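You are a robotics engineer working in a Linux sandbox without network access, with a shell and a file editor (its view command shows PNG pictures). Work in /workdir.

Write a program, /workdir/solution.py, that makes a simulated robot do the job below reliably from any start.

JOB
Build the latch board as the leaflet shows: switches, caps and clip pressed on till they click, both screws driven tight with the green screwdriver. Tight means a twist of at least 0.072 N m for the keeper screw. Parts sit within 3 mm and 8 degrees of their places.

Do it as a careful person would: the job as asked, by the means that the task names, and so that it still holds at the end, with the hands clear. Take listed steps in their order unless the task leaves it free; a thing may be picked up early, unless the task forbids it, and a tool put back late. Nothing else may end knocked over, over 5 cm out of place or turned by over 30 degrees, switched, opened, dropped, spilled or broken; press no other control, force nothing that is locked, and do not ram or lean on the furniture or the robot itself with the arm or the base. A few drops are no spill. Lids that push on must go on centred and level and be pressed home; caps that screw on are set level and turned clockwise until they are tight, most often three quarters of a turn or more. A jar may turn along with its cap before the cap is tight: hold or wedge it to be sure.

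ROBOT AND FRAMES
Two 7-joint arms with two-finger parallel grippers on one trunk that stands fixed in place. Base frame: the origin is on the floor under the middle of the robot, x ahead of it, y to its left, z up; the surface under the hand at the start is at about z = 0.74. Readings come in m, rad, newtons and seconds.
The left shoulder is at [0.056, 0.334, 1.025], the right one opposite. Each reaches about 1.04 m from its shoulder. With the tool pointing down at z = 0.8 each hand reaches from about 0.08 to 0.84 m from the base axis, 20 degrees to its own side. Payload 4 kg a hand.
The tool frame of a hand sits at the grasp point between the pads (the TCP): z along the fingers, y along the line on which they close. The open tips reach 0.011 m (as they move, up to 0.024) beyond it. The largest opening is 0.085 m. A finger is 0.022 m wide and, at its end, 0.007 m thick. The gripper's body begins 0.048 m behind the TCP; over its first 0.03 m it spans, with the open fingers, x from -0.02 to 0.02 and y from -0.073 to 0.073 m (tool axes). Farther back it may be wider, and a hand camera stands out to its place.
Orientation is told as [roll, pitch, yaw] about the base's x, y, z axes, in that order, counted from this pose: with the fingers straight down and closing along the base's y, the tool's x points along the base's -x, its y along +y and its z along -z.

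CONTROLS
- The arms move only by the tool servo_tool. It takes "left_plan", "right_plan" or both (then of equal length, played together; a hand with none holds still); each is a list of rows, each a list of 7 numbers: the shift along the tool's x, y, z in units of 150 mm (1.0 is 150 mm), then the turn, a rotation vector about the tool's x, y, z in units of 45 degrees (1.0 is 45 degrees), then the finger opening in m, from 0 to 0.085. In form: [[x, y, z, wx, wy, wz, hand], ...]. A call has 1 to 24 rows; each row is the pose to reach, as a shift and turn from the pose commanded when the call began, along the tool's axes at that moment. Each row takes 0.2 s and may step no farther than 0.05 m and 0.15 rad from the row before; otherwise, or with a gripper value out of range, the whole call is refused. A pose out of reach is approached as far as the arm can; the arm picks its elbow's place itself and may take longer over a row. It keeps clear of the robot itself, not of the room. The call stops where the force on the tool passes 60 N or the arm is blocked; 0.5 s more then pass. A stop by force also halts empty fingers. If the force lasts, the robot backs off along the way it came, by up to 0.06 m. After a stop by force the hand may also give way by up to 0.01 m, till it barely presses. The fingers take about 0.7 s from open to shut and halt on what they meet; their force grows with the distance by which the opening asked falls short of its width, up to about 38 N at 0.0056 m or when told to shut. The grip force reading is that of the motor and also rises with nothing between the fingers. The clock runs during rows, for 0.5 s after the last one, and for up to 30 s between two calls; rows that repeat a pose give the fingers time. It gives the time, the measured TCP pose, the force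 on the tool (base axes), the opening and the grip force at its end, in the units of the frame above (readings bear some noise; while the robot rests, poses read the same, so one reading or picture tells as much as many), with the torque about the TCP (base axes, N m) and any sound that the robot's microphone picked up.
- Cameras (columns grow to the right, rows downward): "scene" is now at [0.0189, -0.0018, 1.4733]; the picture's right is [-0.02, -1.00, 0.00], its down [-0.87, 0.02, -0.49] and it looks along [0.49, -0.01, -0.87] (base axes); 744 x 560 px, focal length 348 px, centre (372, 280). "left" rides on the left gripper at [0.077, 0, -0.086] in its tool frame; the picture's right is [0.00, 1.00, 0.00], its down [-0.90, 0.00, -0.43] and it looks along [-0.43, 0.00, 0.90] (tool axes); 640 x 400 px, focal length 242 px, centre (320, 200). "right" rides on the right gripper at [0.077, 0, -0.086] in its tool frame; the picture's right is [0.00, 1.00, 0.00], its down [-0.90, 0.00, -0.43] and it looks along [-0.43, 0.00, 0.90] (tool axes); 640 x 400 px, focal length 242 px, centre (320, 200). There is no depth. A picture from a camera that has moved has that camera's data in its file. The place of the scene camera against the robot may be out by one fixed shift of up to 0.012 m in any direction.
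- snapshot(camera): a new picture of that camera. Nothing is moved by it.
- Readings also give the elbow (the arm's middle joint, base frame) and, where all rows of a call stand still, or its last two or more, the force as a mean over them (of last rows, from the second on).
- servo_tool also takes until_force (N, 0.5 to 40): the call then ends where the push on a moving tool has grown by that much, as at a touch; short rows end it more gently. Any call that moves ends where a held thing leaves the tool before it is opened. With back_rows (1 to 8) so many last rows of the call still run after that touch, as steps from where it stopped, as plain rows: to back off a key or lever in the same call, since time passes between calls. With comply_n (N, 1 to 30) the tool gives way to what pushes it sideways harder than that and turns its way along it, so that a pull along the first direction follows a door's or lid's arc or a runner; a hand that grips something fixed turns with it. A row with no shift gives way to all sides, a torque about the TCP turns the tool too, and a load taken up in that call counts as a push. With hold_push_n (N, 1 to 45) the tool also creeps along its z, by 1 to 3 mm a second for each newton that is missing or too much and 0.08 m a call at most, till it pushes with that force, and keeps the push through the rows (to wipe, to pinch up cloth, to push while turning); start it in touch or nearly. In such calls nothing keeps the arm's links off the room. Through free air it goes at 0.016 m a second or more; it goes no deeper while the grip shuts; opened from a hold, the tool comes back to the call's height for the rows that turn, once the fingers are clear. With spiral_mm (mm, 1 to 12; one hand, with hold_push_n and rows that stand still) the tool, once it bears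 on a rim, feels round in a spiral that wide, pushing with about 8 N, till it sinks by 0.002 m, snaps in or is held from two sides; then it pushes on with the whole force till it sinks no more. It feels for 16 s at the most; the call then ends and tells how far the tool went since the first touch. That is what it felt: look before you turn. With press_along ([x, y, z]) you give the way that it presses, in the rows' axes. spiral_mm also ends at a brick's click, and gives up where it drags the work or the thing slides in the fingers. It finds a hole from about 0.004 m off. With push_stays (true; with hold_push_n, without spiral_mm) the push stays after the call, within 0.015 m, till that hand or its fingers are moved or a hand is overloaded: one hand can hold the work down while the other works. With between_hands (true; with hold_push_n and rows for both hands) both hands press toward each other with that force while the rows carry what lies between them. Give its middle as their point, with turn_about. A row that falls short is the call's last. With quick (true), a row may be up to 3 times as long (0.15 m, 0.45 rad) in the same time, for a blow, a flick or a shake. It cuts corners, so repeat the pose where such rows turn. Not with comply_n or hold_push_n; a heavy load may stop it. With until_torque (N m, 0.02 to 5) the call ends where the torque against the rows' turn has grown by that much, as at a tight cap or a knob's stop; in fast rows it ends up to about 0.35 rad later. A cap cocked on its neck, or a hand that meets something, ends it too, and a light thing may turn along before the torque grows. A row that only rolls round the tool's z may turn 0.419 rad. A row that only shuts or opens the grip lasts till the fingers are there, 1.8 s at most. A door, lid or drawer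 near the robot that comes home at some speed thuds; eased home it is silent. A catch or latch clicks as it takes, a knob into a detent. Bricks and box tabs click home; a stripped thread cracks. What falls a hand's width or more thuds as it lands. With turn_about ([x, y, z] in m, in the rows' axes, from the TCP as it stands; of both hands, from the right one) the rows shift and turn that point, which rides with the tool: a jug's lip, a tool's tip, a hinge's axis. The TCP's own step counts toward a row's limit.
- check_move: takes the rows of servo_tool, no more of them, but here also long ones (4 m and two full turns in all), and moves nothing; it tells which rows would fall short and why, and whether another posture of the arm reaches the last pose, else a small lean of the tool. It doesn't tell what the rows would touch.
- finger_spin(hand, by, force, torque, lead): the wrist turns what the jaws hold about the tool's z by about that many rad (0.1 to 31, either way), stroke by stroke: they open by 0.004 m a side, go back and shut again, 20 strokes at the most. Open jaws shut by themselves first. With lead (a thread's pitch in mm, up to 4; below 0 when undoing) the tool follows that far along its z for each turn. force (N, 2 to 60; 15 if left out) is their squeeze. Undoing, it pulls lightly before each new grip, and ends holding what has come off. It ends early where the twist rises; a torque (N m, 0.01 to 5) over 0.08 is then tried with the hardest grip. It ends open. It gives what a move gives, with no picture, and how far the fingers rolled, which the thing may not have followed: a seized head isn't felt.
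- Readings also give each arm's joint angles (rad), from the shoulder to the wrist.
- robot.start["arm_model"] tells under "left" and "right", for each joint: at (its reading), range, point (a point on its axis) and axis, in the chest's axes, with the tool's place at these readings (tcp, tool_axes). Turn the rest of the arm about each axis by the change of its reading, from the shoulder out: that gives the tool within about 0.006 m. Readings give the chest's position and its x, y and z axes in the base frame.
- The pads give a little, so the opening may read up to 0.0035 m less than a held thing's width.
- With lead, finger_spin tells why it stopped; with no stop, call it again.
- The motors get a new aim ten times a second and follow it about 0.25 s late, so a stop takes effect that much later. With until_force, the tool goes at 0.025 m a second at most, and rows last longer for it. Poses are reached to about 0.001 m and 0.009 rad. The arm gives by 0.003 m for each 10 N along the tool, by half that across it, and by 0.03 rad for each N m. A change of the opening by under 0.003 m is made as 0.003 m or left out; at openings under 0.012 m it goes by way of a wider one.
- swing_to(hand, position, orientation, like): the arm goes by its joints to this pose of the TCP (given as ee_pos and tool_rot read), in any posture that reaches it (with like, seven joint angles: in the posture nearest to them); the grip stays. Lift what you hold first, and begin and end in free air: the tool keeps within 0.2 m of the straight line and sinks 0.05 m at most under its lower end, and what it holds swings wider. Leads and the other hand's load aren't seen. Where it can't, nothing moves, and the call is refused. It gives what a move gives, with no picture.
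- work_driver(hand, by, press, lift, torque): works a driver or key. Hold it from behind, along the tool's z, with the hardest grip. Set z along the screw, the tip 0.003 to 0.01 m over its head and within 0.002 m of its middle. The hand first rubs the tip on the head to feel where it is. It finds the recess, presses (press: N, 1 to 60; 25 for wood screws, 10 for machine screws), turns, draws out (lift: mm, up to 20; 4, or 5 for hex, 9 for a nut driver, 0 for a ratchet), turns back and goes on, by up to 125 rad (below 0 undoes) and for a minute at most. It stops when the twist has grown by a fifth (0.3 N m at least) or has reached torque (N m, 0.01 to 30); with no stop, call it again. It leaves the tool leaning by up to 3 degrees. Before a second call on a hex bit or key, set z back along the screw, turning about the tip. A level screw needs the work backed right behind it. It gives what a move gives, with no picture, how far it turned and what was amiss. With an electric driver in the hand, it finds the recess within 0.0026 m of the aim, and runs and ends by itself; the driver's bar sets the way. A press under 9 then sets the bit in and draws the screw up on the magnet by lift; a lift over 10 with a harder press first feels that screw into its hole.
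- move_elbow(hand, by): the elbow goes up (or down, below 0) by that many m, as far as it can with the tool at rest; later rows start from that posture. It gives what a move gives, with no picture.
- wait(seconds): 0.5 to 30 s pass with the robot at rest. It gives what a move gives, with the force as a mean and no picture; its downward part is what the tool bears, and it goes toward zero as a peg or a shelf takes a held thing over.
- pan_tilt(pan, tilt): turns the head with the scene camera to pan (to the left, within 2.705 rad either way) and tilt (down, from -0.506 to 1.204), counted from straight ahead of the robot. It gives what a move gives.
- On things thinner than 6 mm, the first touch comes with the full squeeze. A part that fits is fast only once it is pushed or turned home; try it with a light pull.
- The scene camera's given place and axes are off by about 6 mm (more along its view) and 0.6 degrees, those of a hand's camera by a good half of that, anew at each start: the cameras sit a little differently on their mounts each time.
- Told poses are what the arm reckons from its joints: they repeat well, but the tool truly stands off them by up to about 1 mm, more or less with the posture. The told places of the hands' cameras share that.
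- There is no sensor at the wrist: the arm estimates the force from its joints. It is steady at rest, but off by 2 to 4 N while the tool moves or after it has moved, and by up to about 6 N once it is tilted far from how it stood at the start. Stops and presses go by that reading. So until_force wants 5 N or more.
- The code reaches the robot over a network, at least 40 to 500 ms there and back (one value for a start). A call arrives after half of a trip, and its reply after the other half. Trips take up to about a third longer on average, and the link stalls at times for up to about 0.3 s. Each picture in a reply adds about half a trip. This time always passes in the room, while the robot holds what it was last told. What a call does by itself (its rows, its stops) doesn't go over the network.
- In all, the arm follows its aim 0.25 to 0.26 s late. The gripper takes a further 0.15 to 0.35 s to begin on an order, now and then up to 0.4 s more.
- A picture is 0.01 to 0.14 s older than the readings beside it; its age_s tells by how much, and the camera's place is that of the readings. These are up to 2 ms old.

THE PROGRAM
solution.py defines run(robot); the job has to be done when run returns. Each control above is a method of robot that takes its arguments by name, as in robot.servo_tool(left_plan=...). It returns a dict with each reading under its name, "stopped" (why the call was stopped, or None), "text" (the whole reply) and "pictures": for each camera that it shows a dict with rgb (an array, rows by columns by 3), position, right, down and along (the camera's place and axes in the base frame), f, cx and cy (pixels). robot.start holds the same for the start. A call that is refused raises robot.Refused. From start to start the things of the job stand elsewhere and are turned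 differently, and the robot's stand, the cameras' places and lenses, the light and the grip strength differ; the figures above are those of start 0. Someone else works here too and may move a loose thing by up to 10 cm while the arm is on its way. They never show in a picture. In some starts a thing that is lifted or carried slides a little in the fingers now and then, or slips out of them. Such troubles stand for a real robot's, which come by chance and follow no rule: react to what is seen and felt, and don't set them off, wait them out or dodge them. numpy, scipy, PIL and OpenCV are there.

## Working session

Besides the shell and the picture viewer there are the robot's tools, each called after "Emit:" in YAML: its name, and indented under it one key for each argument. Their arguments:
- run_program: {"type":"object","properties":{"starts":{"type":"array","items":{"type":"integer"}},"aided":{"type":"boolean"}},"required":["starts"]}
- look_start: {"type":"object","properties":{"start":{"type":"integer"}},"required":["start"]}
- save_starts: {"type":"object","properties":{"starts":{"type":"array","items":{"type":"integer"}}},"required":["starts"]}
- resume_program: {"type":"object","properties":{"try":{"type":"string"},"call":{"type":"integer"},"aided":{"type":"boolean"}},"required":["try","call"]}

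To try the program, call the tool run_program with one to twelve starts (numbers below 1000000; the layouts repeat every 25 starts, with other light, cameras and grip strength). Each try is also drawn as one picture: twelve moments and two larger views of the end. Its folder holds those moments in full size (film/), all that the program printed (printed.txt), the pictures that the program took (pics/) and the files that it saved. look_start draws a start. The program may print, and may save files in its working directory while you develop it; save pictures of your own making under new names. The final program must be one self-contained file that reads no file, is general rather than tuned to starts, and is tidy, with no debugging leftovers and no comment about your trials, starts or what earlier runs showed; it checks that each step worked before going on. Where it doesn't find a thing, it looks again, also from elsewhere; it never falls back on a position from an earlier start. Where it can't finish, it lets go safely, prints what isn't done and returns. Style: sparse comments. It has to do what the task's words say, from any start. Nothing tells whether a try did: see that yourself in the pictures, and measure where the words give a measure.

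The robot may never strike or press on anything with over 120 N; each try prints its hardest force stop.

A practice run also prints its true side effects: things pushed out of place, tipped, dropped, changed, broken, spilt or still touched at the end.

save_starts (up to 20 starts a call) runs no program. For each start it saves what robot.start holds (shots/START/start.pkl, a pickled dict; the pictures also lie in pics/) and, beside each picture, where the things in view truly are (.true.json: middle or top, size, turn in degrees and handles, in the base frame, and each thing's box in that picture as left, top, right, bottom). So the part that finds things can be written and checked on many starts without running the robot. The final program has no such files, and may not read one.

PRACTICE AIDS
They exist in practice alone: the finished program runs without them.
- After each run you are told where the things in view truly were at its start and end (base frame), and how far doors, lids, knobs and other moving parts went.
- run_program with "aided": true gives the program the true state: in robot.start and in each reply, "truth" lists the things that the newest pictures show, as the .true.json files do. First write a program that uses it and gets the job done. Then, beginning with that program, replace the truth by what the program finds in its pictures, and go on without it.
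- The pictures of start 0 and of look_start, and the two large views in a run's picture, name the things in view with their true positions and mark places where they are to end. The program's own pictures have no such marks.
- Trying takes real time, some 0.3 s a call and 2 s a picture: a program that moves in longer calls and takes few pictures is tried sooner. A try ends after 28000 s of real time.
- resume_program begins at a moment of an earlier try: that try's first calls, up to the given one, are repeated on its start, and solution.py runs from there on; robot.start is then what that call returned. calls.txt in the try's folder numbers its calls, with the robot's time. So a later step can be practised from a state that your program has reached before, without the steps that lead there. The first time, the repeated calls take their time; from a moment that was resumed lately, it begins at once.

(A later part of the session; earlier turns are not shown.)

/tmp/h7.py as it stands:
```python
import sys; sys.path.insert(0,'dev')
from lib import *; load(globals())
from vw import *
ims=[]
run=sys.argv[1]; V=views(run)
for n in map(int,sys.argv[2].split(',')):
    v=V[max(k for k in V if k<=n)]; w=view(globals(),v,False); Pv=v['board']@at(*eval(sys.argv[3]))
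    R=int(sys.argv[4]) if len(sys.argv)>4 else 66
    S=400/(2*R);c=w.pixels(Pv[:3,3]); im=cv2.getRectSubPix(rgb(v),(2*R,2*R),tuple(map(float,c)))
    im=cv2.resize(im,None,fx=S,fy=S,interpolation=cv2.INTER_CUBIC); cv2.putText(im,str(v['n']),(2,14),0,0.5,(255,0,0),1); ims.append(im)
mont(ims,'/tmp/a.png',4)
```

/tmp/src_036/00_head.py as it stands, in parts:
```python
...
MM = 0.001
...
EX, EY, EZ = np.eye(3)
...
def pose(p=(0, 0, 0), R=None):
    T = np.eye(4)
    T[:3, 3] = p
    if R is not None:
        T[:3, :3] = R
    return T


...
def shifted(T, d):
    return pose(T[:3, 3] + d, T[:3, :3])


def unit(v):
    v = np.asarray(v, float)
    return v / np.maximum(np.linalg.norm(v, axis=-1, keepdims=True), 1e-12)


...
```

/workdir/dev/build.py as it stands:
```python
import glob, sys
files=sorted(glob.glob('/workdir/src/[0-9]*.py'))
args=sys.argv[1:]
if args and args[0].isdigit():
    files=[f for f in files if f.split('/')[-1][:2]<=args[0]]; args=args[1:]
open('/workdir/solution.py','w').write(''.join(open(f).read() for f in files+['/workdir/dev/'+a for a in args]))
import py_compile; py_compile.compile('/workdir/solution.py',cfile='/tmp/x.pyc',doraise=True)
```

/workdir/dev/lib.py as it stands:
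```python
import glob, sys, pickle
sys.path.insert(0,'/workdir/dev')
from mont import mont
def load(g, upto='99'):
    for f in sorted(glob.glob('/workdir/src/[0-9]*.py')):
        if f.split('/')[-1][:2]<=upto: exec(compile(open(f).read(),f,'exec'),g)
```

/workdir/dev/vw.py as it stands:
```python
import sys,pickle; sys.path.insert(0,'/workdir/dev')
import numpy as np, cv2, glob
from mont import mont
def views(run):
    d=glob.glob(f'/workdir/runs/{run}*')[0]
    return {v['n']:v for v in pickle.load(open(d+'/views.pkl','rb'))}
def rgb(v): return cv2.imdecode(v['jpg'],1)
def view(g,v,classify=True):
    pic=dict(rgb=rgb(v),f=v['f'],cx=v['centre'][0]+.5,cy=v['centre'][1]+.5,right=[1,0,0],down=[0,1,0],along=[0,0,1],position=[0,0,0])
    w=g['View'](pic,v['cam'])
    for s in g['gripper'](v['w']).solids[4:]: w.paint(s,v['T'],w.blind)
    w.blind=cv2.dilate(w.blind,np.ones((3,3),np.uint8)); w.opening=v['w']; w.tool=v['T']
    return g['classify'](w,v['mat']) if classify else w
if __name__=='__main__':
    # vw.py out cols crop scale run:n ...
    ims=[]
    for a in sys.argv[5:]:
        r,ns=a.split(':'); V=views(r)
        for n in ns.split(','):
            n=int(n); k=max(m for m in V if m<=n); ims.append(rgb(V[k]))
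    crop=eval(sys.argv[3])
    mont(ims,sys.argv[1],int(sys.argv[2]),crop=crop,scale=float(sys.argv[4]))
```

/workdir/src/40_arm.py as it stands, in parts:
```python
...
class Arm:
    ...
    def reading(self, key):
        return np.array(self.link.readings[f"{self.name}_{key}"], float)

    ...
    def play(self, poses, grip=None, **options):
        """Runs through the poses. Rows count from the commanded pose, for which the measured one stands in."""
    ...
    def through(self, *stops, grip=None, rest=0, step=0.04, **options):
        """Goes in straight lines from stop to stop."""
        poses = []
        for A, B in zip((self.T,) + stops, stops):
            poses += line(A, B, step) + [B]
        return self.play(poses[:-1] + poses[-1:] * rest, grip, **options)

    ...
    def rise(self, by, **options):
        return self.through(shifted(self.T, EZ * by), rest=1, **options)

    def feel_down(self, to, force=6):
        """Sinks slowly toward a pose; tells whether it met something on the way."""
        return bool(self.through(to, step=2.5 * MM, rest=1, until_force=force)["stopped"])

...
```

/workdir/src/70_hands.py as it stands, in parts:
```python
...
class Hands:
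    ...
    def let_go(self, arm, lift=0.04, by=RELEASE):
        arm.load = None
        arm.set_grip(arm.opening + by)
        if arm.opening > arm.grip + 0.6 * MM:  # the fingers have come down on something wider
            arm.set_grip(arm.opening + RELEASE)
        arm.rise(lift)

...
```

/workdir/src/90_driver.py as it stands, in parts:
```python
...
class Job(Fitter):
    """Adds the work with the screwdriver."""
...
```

```bash
cd /workdir; awk '/install  <cap 35/{f=1} f&&/install  <clip/{f=0} f{print}' runs/029_start50/log.txt | cut -c1-220 | tail -32; for d in runs/029* runs/034* runs/036*; do awk -v d=$(basename $d) '/ press  </{n=$4" "$5} /= touch/&&n{printf "%s %s %.1f; ", d, n, $NF*1000; n=""}' $d/log.txt; echo; done; cat dev/r5.py
```

```text
 228    380   = take <T L w14/26 lean0 roll0 st0.2 ->-1 g[ 0.   0.  20.3]>
 228    380   insert  L <cap 35,-30> [613.2  35.7 759.5][  0.1  -0.1 -89.9]
 230    384    = measure_hold pic230 found 0.4 d[ 0.5 -1.3  0. ] r[ 0. -0.  0.]
 230    384    = measure_board (pic230) found 0.603 d[-0.   0.2 -0. ] r[-0.  -0.  -0.1]
 232    387    . l 5 {'until_force': 6} [614.5  34.9 789. ] F [ 1.2 -0.9 -0.4] Mz-0.04 w11.7 stopped in row 5 (left hand): FORCE
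 233    404    . l 3 {'hold_push_n': 10, 'spiral_mm': 3} [623.   36.1 784.1] F [-3.4 -2.   8. ] Mz0.00 w11.2 the left tool went since the first touch: [0.0084, 0.001, -0.0048]
 234    406    . l 8 {'hold_push_n': 28} [623.   36.1 783.9] F [-11.6   2.3  27.5] Mz-0.01 w11.2 
 235    407   = insert False
 238    411    = measure_board (pic238) found 0.715 d[-0.1 -0.8 -0.2] r[-0.   0.   0.1]
 238    411   = verify pic238 NONE
 238    411   press  <cap 35,-30>
 241    416     . l 6 {'until_force': 6} [613.4  35.3 790.5] F [-0.4  0.  -0.9] Mz0.01 w0.0 
 241    416    = touch -0.00305
 242    418    . l 8 {'hold_push_n': 30} [614.   35.3 789.8] F [-11.5   5.5  29.9] Mz0.01 w0.0 
 243    420    . l 8 {'hold_push_n': 38} [613.9  35.3 789.8] F [-12.9   7.2  37. ] Mz-0.01 w0.0 
 244    422    . l 8 {'hold_push_n': 45} [613.9  35.3 789.8] F [-15.8   8.7  44.5] Mz0.00 w0.0 
 246    423    = measure_board (pic246) found 0.685 d[0.4 0.5 0.1] r[-0.   0.   0.1]
 246    423   = verify pic246 NONE
 246    423   inspect  [613.5  35.6 759.4] 0.153 (pic246)
 248    427   = inspect pic248
 248    427    = measure_board (pic248) found 0.692 d[ 0.1  0.3 -0.2] r[ 0.   0.  -0.1]
 248    427   = verify pic248 NONE
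 248    427   inspect  [613.5  35.9 759.2] 0.153 (pic246 pic248)
 250    432   = inspect pic250
 250    432    = measure_board (pic250) found 0.63 d[0.1 0.2 0.2] r[ 0. -0.  0.]
 250    432   = verify pic250 NONE
 250    432   search  cap [613.7  36.1 759.4] (0.26 0.26)
 250    432    inspect  [613.7  36.1 759.4] 0.26 ()
 252    434    = inspect pic252
 252    434    inspect  [613.7  36.1 759.4] 0.26 (pic252)
 255    443    = inspect pic255
 255    443   = search False
029_start50 <black switch 1.3; 029_start50 <red switch 1.3; 029_start50 <grey switch 1.2; 029_start50 <cap 35,-30> -3.1; 029_start50 <clip 72,0> 1.4; 
029_start52 <black switch 1.1; 029_start52 <red switch 1.0; 029_start52 <grey switch 1.2; 
029_start53 <black switch 1.2; 029_start53 <red switch 1.5; 029_start53 <grey switch 1.5; 029_start53 <clip 72,0> 0.9; 
029_start55 <black switch 1.3; 029_start55 <red switch 1.1; 029_start55 <grey switch 1.1; 029_start55 <clip 72,0> 1.0; 
029_start56 <black switch 1.6; 029_start56 <red switch 1.6; 029_start56 <grey switch 1.3; 
029_start58 <black switch 1.6; 029_start58 <red switch 1.9; 029_start58 <grey switch 1.5; 029_start58 <clip 72,0> 1.4; 

029_start60 <black switch 0.9; 029_start60 <red switch 1.2; 029_start60 <grey switch 1.2; 029_start60 <cap -36,0> 1.4; 029_start60 <cap 35,-30> 1.1; 
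029_start61 <black switch 1.3; 029_start61 <red switch 1.6; 029_start61 <grey switch 1.4; 029_start61 <cap 24,0> 2.0; 
034_start50 <black switch 1.1; 034_start50 <red switch 1.6; 034_start50 <grey switch 1.4; 
034_start53 <black switch 1.7; 034_start53 <red switch 1.4; 034_start53 <grey switch 1.8; 
034_start59 <black switch 1.0; 034_start59 <red switch 1.6; 034_start59 <grey switch 1.1; 
034_start60 <black switch 1.2; 034_start60 <red switch 1.4; 034_start60 <grey switch 1.3; 034_start60 <cap -36,0> 1.7; 
034_start61 <black switch 1.2; 034_start61 <red switch 1.4; 034_start61 <grey switch 1.0; 
036_start12 <black switch 0.6; 036_start12 <red switch 1.4; 036_start12 <grey switch 2.2; 
036_start13 <black switch 1.9; 036_start13 <red switch 1.4; 036_start13 <grey switch 0.7; 036_start13 <clip 72,0> 1.4; 
036_start14 <black switch 1.5; 036_start14 <red switch 1.8; 036_start14 <grey switch 1.4; 036_start14 <clip 72,0> 1.3; 
036_start15 <black switch 1.4; 036_start15 <red switch 0.7; 036_start15 <grey switch 1.3; 
036_start16 <black switch 1.0; 036_start16 <red switch 1.3; 036_start16 <grey switch 1.0; 
036_start17 <black switch 1.7; 036_start17 <red switch 1.9; 036_start17 <grey switch 1.8; 

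def _run(robot):
    t = robot.start['time']; job = Job(robot)
    xy, h = ((693.6, -80.5), [0.0054, 0.0299, 0.038, -0.0019, -2.8815, -0.001]) if 1200 < t < 1400 else ((643.6, -78.9), [0.0091, 0.0306, 0.0382, -0.0003, -2.7954, -0.0002])
    for arm in job.arms: arm.rise(0.03)
    job.bench.seated = [(s.kind.shape, s.local) for s in job.seats]
    def find_board(views, bulky):
        b = job.bench; b.board = at(*xy, 750, -90); b.fixture = b.board @ inv(BED); job.measure_board(views, b.board[:3, 3])
    job.bench.find_board = find_board
    job.survey()
    job.seats[-3].arm, job.seats[-3].hand = job.arms[1], pose(h[:3], rot(h[3:]))
    if t < 1000:
        job.insist(job.mark_driver)
        for s in job.seats[-2:]: job.insist(job.drive, s)
        job.insist(job.return_driver)
    job.insist(job.settle_board, tries=2)
    job.finish()
```

```bash
cd /workdir; sed -n 309,325p runs/036_start13/calls.txt | cut -c1-220; cat > dev/r6.py <<'E'

def _run(robot):
    job = Job(robot); arm = job.arms[1]; arm.grip = 0.0
    def push(force, k, rows=8):
        d = -EZ + k * unit((arm.shoulder - arm.T[:3, 3]) * [1, 1, 0]); s = job.link.snaps
        arm.play([arm.T] * rows, hold_push_n=force, press_along=[float(c) for c in unit(d) @ arm.T[:3, :3]])
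        print(force, k, np.round(arm.T[:3, 3] * 1000, 1), arm.reading('wrist_force'), arm.reading('moment'), job.link.snaps - s)
    T0 = arm.T
    push(28, 0); arm.rise(MM); job.let_go(arm, 0.035)
    T = pose([0.6454, -0.1529, 0.7934], T0[:3, :3])
    def touch():
        arm.through(shifted(T, EZ * 0.025), rest=3, grip=0.0); arm.through(shifted(T, EZ * 0.008), rest=2)
        arm.feel_down(shifted(T, -EZ * 3 * MM)); print('touch', np.round(arm.T[:3, 3] * 1000, 1))
    touch(); push(30, 0)
    for f, k in ((22, 0.2), (30, 0.2), (30, 0.25), (30, 0.15), (38, 0.2), (45, 0.2)):
        touch(); push(f, k)
    touch(); arm.rise(0.03)
E
python dev/build.py trace.py r6.py
```

```text
309 711.0 s snapshot
310 712.7 s servo_tool
311 714.5 s servo_tool
312 717.0 s servo_tool
313 718.4 s servo_tool
314 721.1 s servo_tool
315 722.5 s servo_tool
316 722.9 s snapshot
317 724.8 s servo_tool
318 726.4 s servo_tool
319 728.6 s servo_tool
320 731.1 s servo_tool
321 733.7 s servo_tool
322 736.2 s servo_tool
323 737.8 s servo_tool
324 738.2 s snapshot
325 742.6 s servo_tool
```

Emit:
resume_program:
  try: "036_start13"
  call: 311
  aided: true

```text
start 13: the program ran to its end; ended at 786 s after 37 calls; force stops 0; side effects: lb clip is still touched; picture: runs/039_start13/film.png
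truly, at the start (base frame, m): cam lever middle [0.607, 0.128, 0.744], turned -176.0 degrees; cam lever middle [0.5, 0.108, 0.744], turned -1.0 degrees; latch slide middle [0.733, 0.094, 0.744], turned 90.0 degrees; return spring middle [0.753, -0.336, 0.745], turned -174.0 degrees; keeper bar middle [0.756, -0.084, 0.744], turned 115.0 degrees; black microswitch middle [0.528, 0.048, 0.745], turned 59.0 degrees; red microswitch middle [0.791, 0.062, 0.745], turned 140.0 degrees; grey microswitch middle [0.668, 0.251, 0.745], turned 143.0 degrees; push cap middle [0.485, 0.015, 0.745], turned -123.0 degrees; push cap middle [0.576, -0.215, 0.745], turned 49.0 degrees; push cap middle [0.522, -0.061, 0.745], turned -103.0 degrees; push cap middle [0.459, -0.061, 0.745], turned -103.0 degrees; wire clip middle [0.535, -0.02, 0.747], turned 85.0 degrees; keeper screw middle [0.475, -0.14, 0.743], turned 132.0 degrees; green screwdriver middle [0.465, -0.29, 0.755], turned 60.0 degrees; screw rest middle [0.605, -0.295, 0.749], turned -90.0 degrees
truly, at the end (base frame, m): cam lever middle [0.649, -0.03, 0.785], turned -92.0 degrees; cam lever middle [0.649, -0.09, 0.786], turned -91.0 degrees; latch slide middle [0.606, -0.078, 0.784], turned -90.0 degrees; return spring middle [0.753, -0.336, 0.745], turned -174.0 degrees; keeper bar middle [0.756, -0.084, 0.744], turned 115.0 degrees; black microswitch middle [0.673, -0.025, 0.786], turned -90.0 degrees; red microswitch middle [0.673, -0.083, 0.787], turned -90.0 degrees; grey microswitch middle [0.673, -0.141, 0.788], turned -90.0 degrees; push cap middle [0.614, -0.034, 0.794], turned -75.0 degrees; push cap middle [0.614, -0.114, 0.795], turned 68.0 degrees; push cap middle [0.644, -0.043, 0.795], turned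 168.0 degrees; push cap middle [0.644, -0.102, 0.796], turned 74.0 degrees; wire clip middle [0.645, -0.151, 0.792], turned 90.0 degrees; keeper screw middle [0.742, -0.032, 0.748], turned 16.0 degrees; keeper screw middle [0.475, -0.14, 0.743], turned 132.0 degrees; latch board middle [0.647, -0.079, 0.787], turned -90.0 degrees
28 0 [ 644.9 -153.   777.2] [-12.2  -4.5  28.1] [ 0.1  0.6 -0. ] 0
touch [ 645.1 -153.2  794.7]
30 0 [ 646.4 -152.8  792.5] [-11.3  -4.   30.2] [-0.1  0.5  0. ] 0
touch [ 645.3 -153.3  794.7]
22 0.2 [ 646.3 -153.3  792.5] [-4.1 -1.4 23.1] [-0.1  0.2 -0.1] 0
touch [ 645.9 -153.   794.7]
30 0.2 [ 647.  -152.7  792.9] [-3.2 -1.8 31.8] [-0.1  0.4 -0. ] 0
touch [ 646.1 -152.9  794.6]
30 0.25 [ 646.6 -153.   792.7] [-2.9 -2.1 31.1] [ 0.2  0.1 -0.1] 0
touch [ 646.6 -153.1  794.3]
30 0.15 [ 648.  -152.7  793.2] [-5.7 -3.3 32. ] [ 0.3  0.2 -0.1] 0
touch [ 646.3 -153.   794.5]
38 0.2 [ 647.2 -152.7  793.1] [-7. -4. 40.] [0.  0.2 0.1] 0
touch [ 644.1 -153.   794.6]
45 0.2 [ 644.8 -153.3  789.1] [-5.5 -2.4 43.9] [-0.   0.5  0. ] 1
touch [ 644.1 -153.   790.9]
```

```bash
cd /workdir; python /tmp/h7.py 036_start13 309,316,324,389,391,393,395,332 "(72,0,9)" 40; python - <<'E'
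import pickle,numpy as np
J=dict(pickle.load(open('runs/036_start13/joints.pkl','rb')))
for n in range(310,324):
    if n in J: print(n,np.round(J[n]['right_ee_pos'],4),np.round(np.degrees(J[n]['right_tool_rot']),1))
E
ls runs/039_start13/film; grep -n "^ *[0-9]* *[0-9]* *\. r" runs/039_start13/log.txt | cut -c1-200
```

```text
310 [ 0.6448 -0.153   0.7832] [  0.2   0.2 -90.9]
311 [ 0.6445 -0.1531  0.7776] [  0.2   0.2 -90.9]
312 [ 0.645  -0.1529  0.7772] [  0.3   0.3 -90.7]
313 [ 0.645  -0.1529  0.7772] [  0.3   0.3 -90.7]
314 [ 0.6445 -0.1528  0.7776] [  0.1   0.2 -90.8]
315 [ 0.6453 -0.1531  0.7952] [  0.2   0.2 -90.9]
317 [ 0.6446 -0.1523  0.8189] [  0.1   0.2 -90.4]
318 [ 0.6451 -0.1531  0.8007] [  0.2   0.2 -90.9]
319 [ 0.6454 -0.1529  0.7948] [  0.1   0.2 -90.9]
320 [ 0.6464 -0.1528  0.7925] [  0.5   0.3 -90.8]
321 [ 0.6478 -0.1525  0.7919] [  1.    0.2 -91. ]
322 [ 0.6497 -0.1523  0.7924] [  1.2   0.3 -91. ]
323 [ 0.6459 -0.1531  0.8   ] [  0.3   0.4 -91. ]
00_0s.png
01_28s.png
02_54s.png
03_103s.png
04_136s.png
05_171s.png
06_218s.png
07_296s.png
08_385s.png
09_532s.png
10_660s.png
11_786s.png
1:   2    718  . r 8 {'hold_push_n': 28} [ 644.9 -153.   777.2] F [-12.2  -4.5  28.1] Mz-0.01 w14.0 
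2:   8    729  . r 6 {'until_force': 6} [ 645.1 -153.2  794.7] F [-0.6  0.2 -0.1] Mz-0.01 w0.0 stopped in row 6 (right hand): FORCE
3:   9    731  . r 8 {'hold_push_n': 30} [ 646.4 -152.8  792.5] F [-11.3  -4.   30.2] Mz0.01 w0.0 
4:  12    737  . r 6 {'until_force': 6} [ 645.3 -153.3  794.7] F [-0.9  1.2  0.2] Mz-0.04 w0.0 stopped in row 6 (right hand): FORCE
5:  13    739  . r 8 {'hold_push_n': 22} [ 646.3 -153.3  792.5] F [-4.1 -1.4 23.1] Mz-0.13 w0.0 
6:  16    745  . r 6 {'until_force': 6} [ 645.9 -153.   794.7] F [-0.2  0.3 -0.4] Mz0.02 w0.0 stopped in row 6 (right hand): FORCE
7:  17    747  . r 8 {'hold_push_n': 30} [ 647.  -152.7  792.9] F [-3.2 -1.8 31.8] Mz-0.03 w0.0 
8:  20    753  . r 6 {'until_force': 6} [ 646.1 -152.9  794.6] F [-0.3 -1.4  0.4] Mz-0.13 w0.0 stopped in row 6 (right hand): FORCE
9:  21    755  . r 8 {'hold_push_n': 30} [ 646.6 -153.   792.7] F [-2.9 -2.1 31.1] Mz-0.15 w0.0 
10:  24    761  . r 6 {'until_force': 6} [ 646.6 -153.1  794.3] F [-0.5 -0.7  3.6] Mz0.07 w0.0 
11:  25    763  . r 8 {'hold_push_n': 30} [ 648.  -152.7  793.2] F [-5.7 -3.3 32. ] Mz-0.07 w0.0 
12:  28    769  . r 6 {'until_force': 6} [ 646.3 -153.   794.5] F [-0.6 -0.7  0.1] Mz-0.02 w0.0 stopped in row 6 (right hand): FORCE
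13:  29    771  . r 8 {'hold_push_n': 38} [ 647.2 -152.7  793.1] F [-7. -4. 40.] Mz0.06 w0.0 
14:  32    776  . r 4 {'until_force': 6} [ 644.1 -153.   794.6] F [-0.3  0.7  0.5] Mz-0.03 w0.0 stopped in row 4 (right hand): FORCE
15:  33    779  . r 8 {'hold_push_n': 45} [ 644.8 -153.3  789.1] F [-5.5 -2.4 43.9] Mz0.00 w0.0 heard: snap
16:  36    784  . r 5 {'until_force': 6} [ 644.1 -153.   790.9] F [-0.7 -1.6 -1.4] Mz0.01 w0.0 
```

View /tmp/a.png

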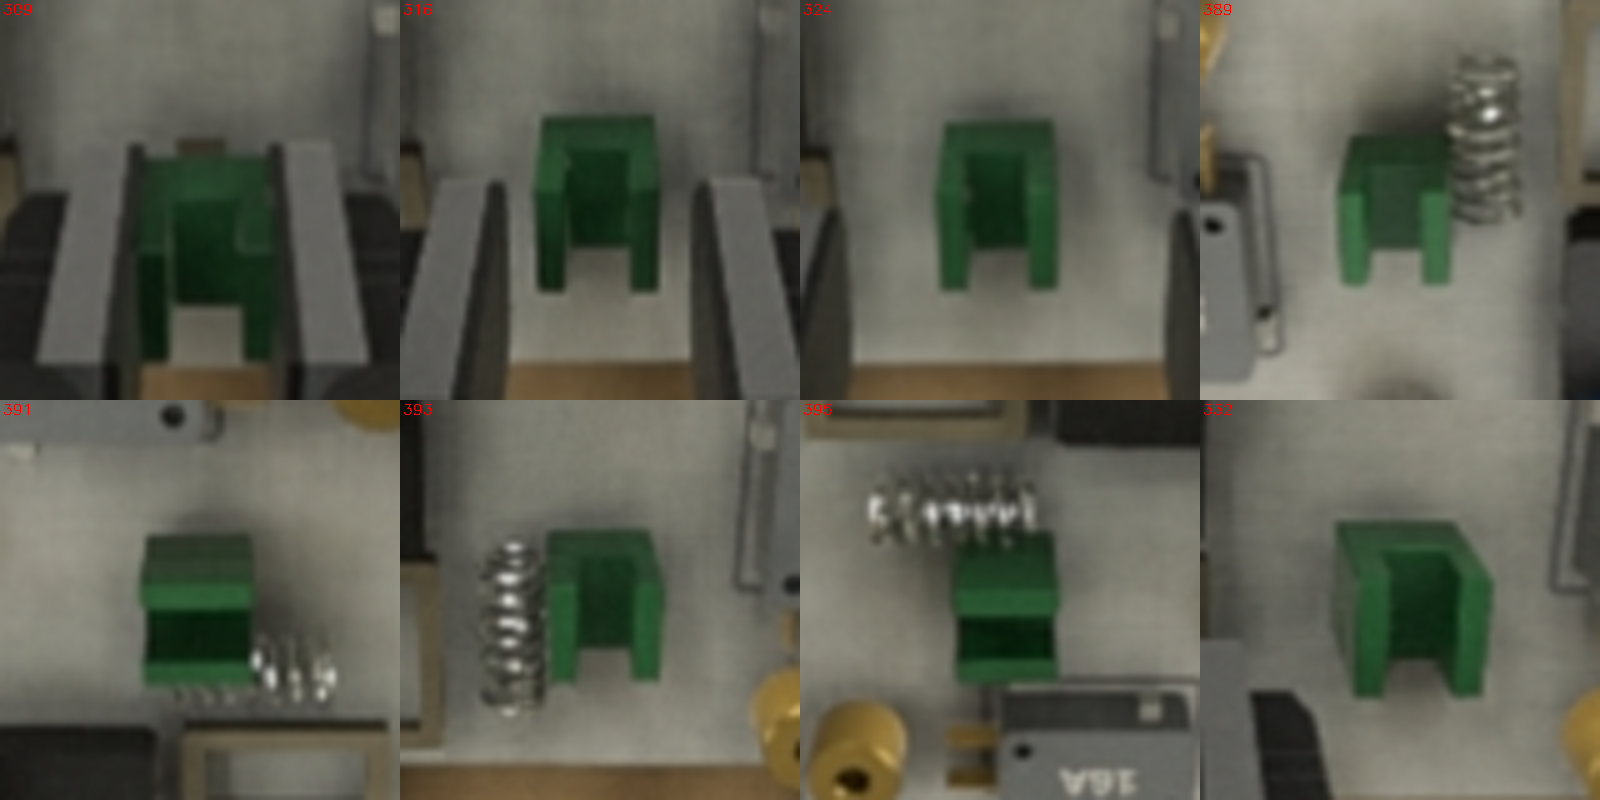

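View /workdir/runs/039_start13/film.png

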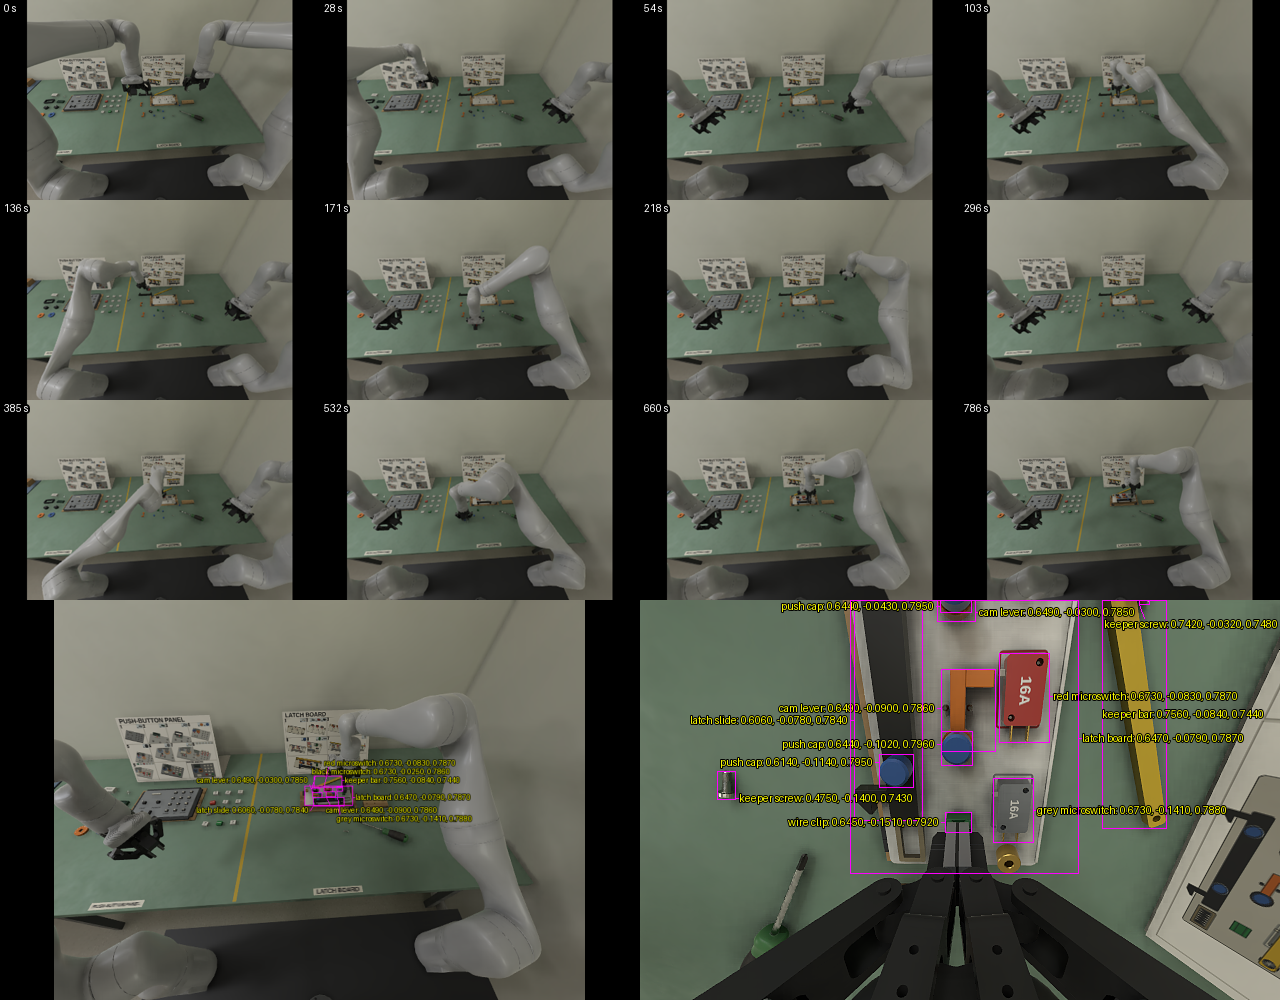

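```bash
cd /workdir; cat > dev/r6.py <<'E'

def _run(robot):
    job = Job(robot); arm = job.arms[1]; arm.grip = 0.0
    def push(force, k, rows=8):
        d = -EZ + k * unit((arm.shoulder - arm.T[:3, 3]) * [1, 1, 0]); s = job.link.snaps
        arm.play([arm.T] * rows, hold_push_n=force, press_along=[float(c) for c in unit(d) @ arm.T[:3, :3]])
        print(force, k, np.round(arm.T[:3, 3] * 1000, 1), arm.reading('wrist_force'), arm.reading('moment'), job.link.snaps - s)
        return job.link.snaps - s
    for f in (16, 20, 24, 28, 32, 36, 40, 45):
        if push(f, 0.28): break
    arm.rise(MM); job.let_go(arm, 0.035)
E
python dev/build.py trace.py r6.py
```

```text
(no output)
```

Emit:
resume_program:
  try: "036_start13"
  call: 311
  aided: true

```text
start 13: the program ran to its end; ended at 729 s after 7 calls; force stops 0; side effects: lb clip is still touched; picture: runs/040_start13/film.png
truly, at the start (base frame, m): cam lever middle [0.607, 0.128, 0.744], turned -176.0 degrees; cam lever middle [0.5, 0.108, 0.744], turned -1.0 degrees; latch slide middle [0.733, 0.094, 0.744], turned 90.0 degrees; return spring middle [0.753, -0.336, 0.745], turned -174.0 degrees; keeper bar middle [0.756, -0.084, 0.744], turned 115.0 degrees; black microswitch middle [0.528, 0.048, 0.745], turned 59.0 degrees; red microswitch middle [0.791, 0.062, 0.745], turned 140.0 degrees; grey microswitch middle [0.668, 0.251, 0.745], turned 143.0 degrees; push cap middle [0.485, 0.015, 0.745], turned -123.0 degrees; push cap middle [0.576, -0.215, 0.745], turned 49.0 degrees; push cap middle [0.522, -0.061, 0.745], turned -103.0 degrees; push cap middle [0.459, -0.061, 0.745], turned -103.0 degrees; wire clip middle [0.535, -0.02, 0.747], turned 85.0 degrees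; keeper screw middle [0.475, -0.14, 0.743], turned 132.0 degrees; green screwdriver middle [0.465, -0.29, 0.755], turned 60.0 degrees; screw rest middle [0.605, -0.295, 0.749], turned -90.0 degrees
truly, at the end (base frame, m): cam lever middle [0.647, -0.031, 0.754], turned -92.0 degrees; cam lever middle [0.647, -0.092, 0.754], turned -91.0 degrees; latch slide middle [0.604, -0.08, 0.754], turned -91.0 degrees; return spring middle [0.753, -0.336, 0.745], turned -174.0 degrees; keeper bar middle [0.756, -0.084, 0.744], turned 115.0 degrees; black microswitch middle [0.672, -0.026, 0.755], turned -90.0 degrees; red microswitch middle [0.671, -0.084, 0.755], turned -90.0 degrees; grey microswitch middle [0.671, -0.142, 0.755], turned -90.0 degrees; push cap middle [0.613, -0.115, 0.765], turned 68.0 degrees; push cap middle [0.643, -0.044, 0.765], turned 168.0 degrees; push cap middle [0.643, -0.104, 0.765], turned 74.0 degrees; wire clip middle [0.643, -0.152, 0.759], turned 90.0 degrees; keeper screw middle [0.475, -0.14, 0.743], turned 132.0 degrees; latch board middle [0.645, -0.08, 0.756], turned -90.0 degrees; screw rest middle [0.605, -0.295, 0.749], turned -90.0 degrees; green screwdriver middle [0.465, -0.29, 0.755], turned 60.0 degrees
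16 0.28 [ 644.6 -153.2  777.3] [-1.9 -0.7 17.5] [ 0.1  0.4 -0. ] 0
20 0.28 [ 644.6 -153.2  777.3] [-3.7 -1.3 22.1] [ 0.1  0.4 -0. ] 0
24 0.28 [ 644.5 -153.2  776.5] [-3.7 -1.8 25.9] [ 0.2  0.5 -0.1] 1
```

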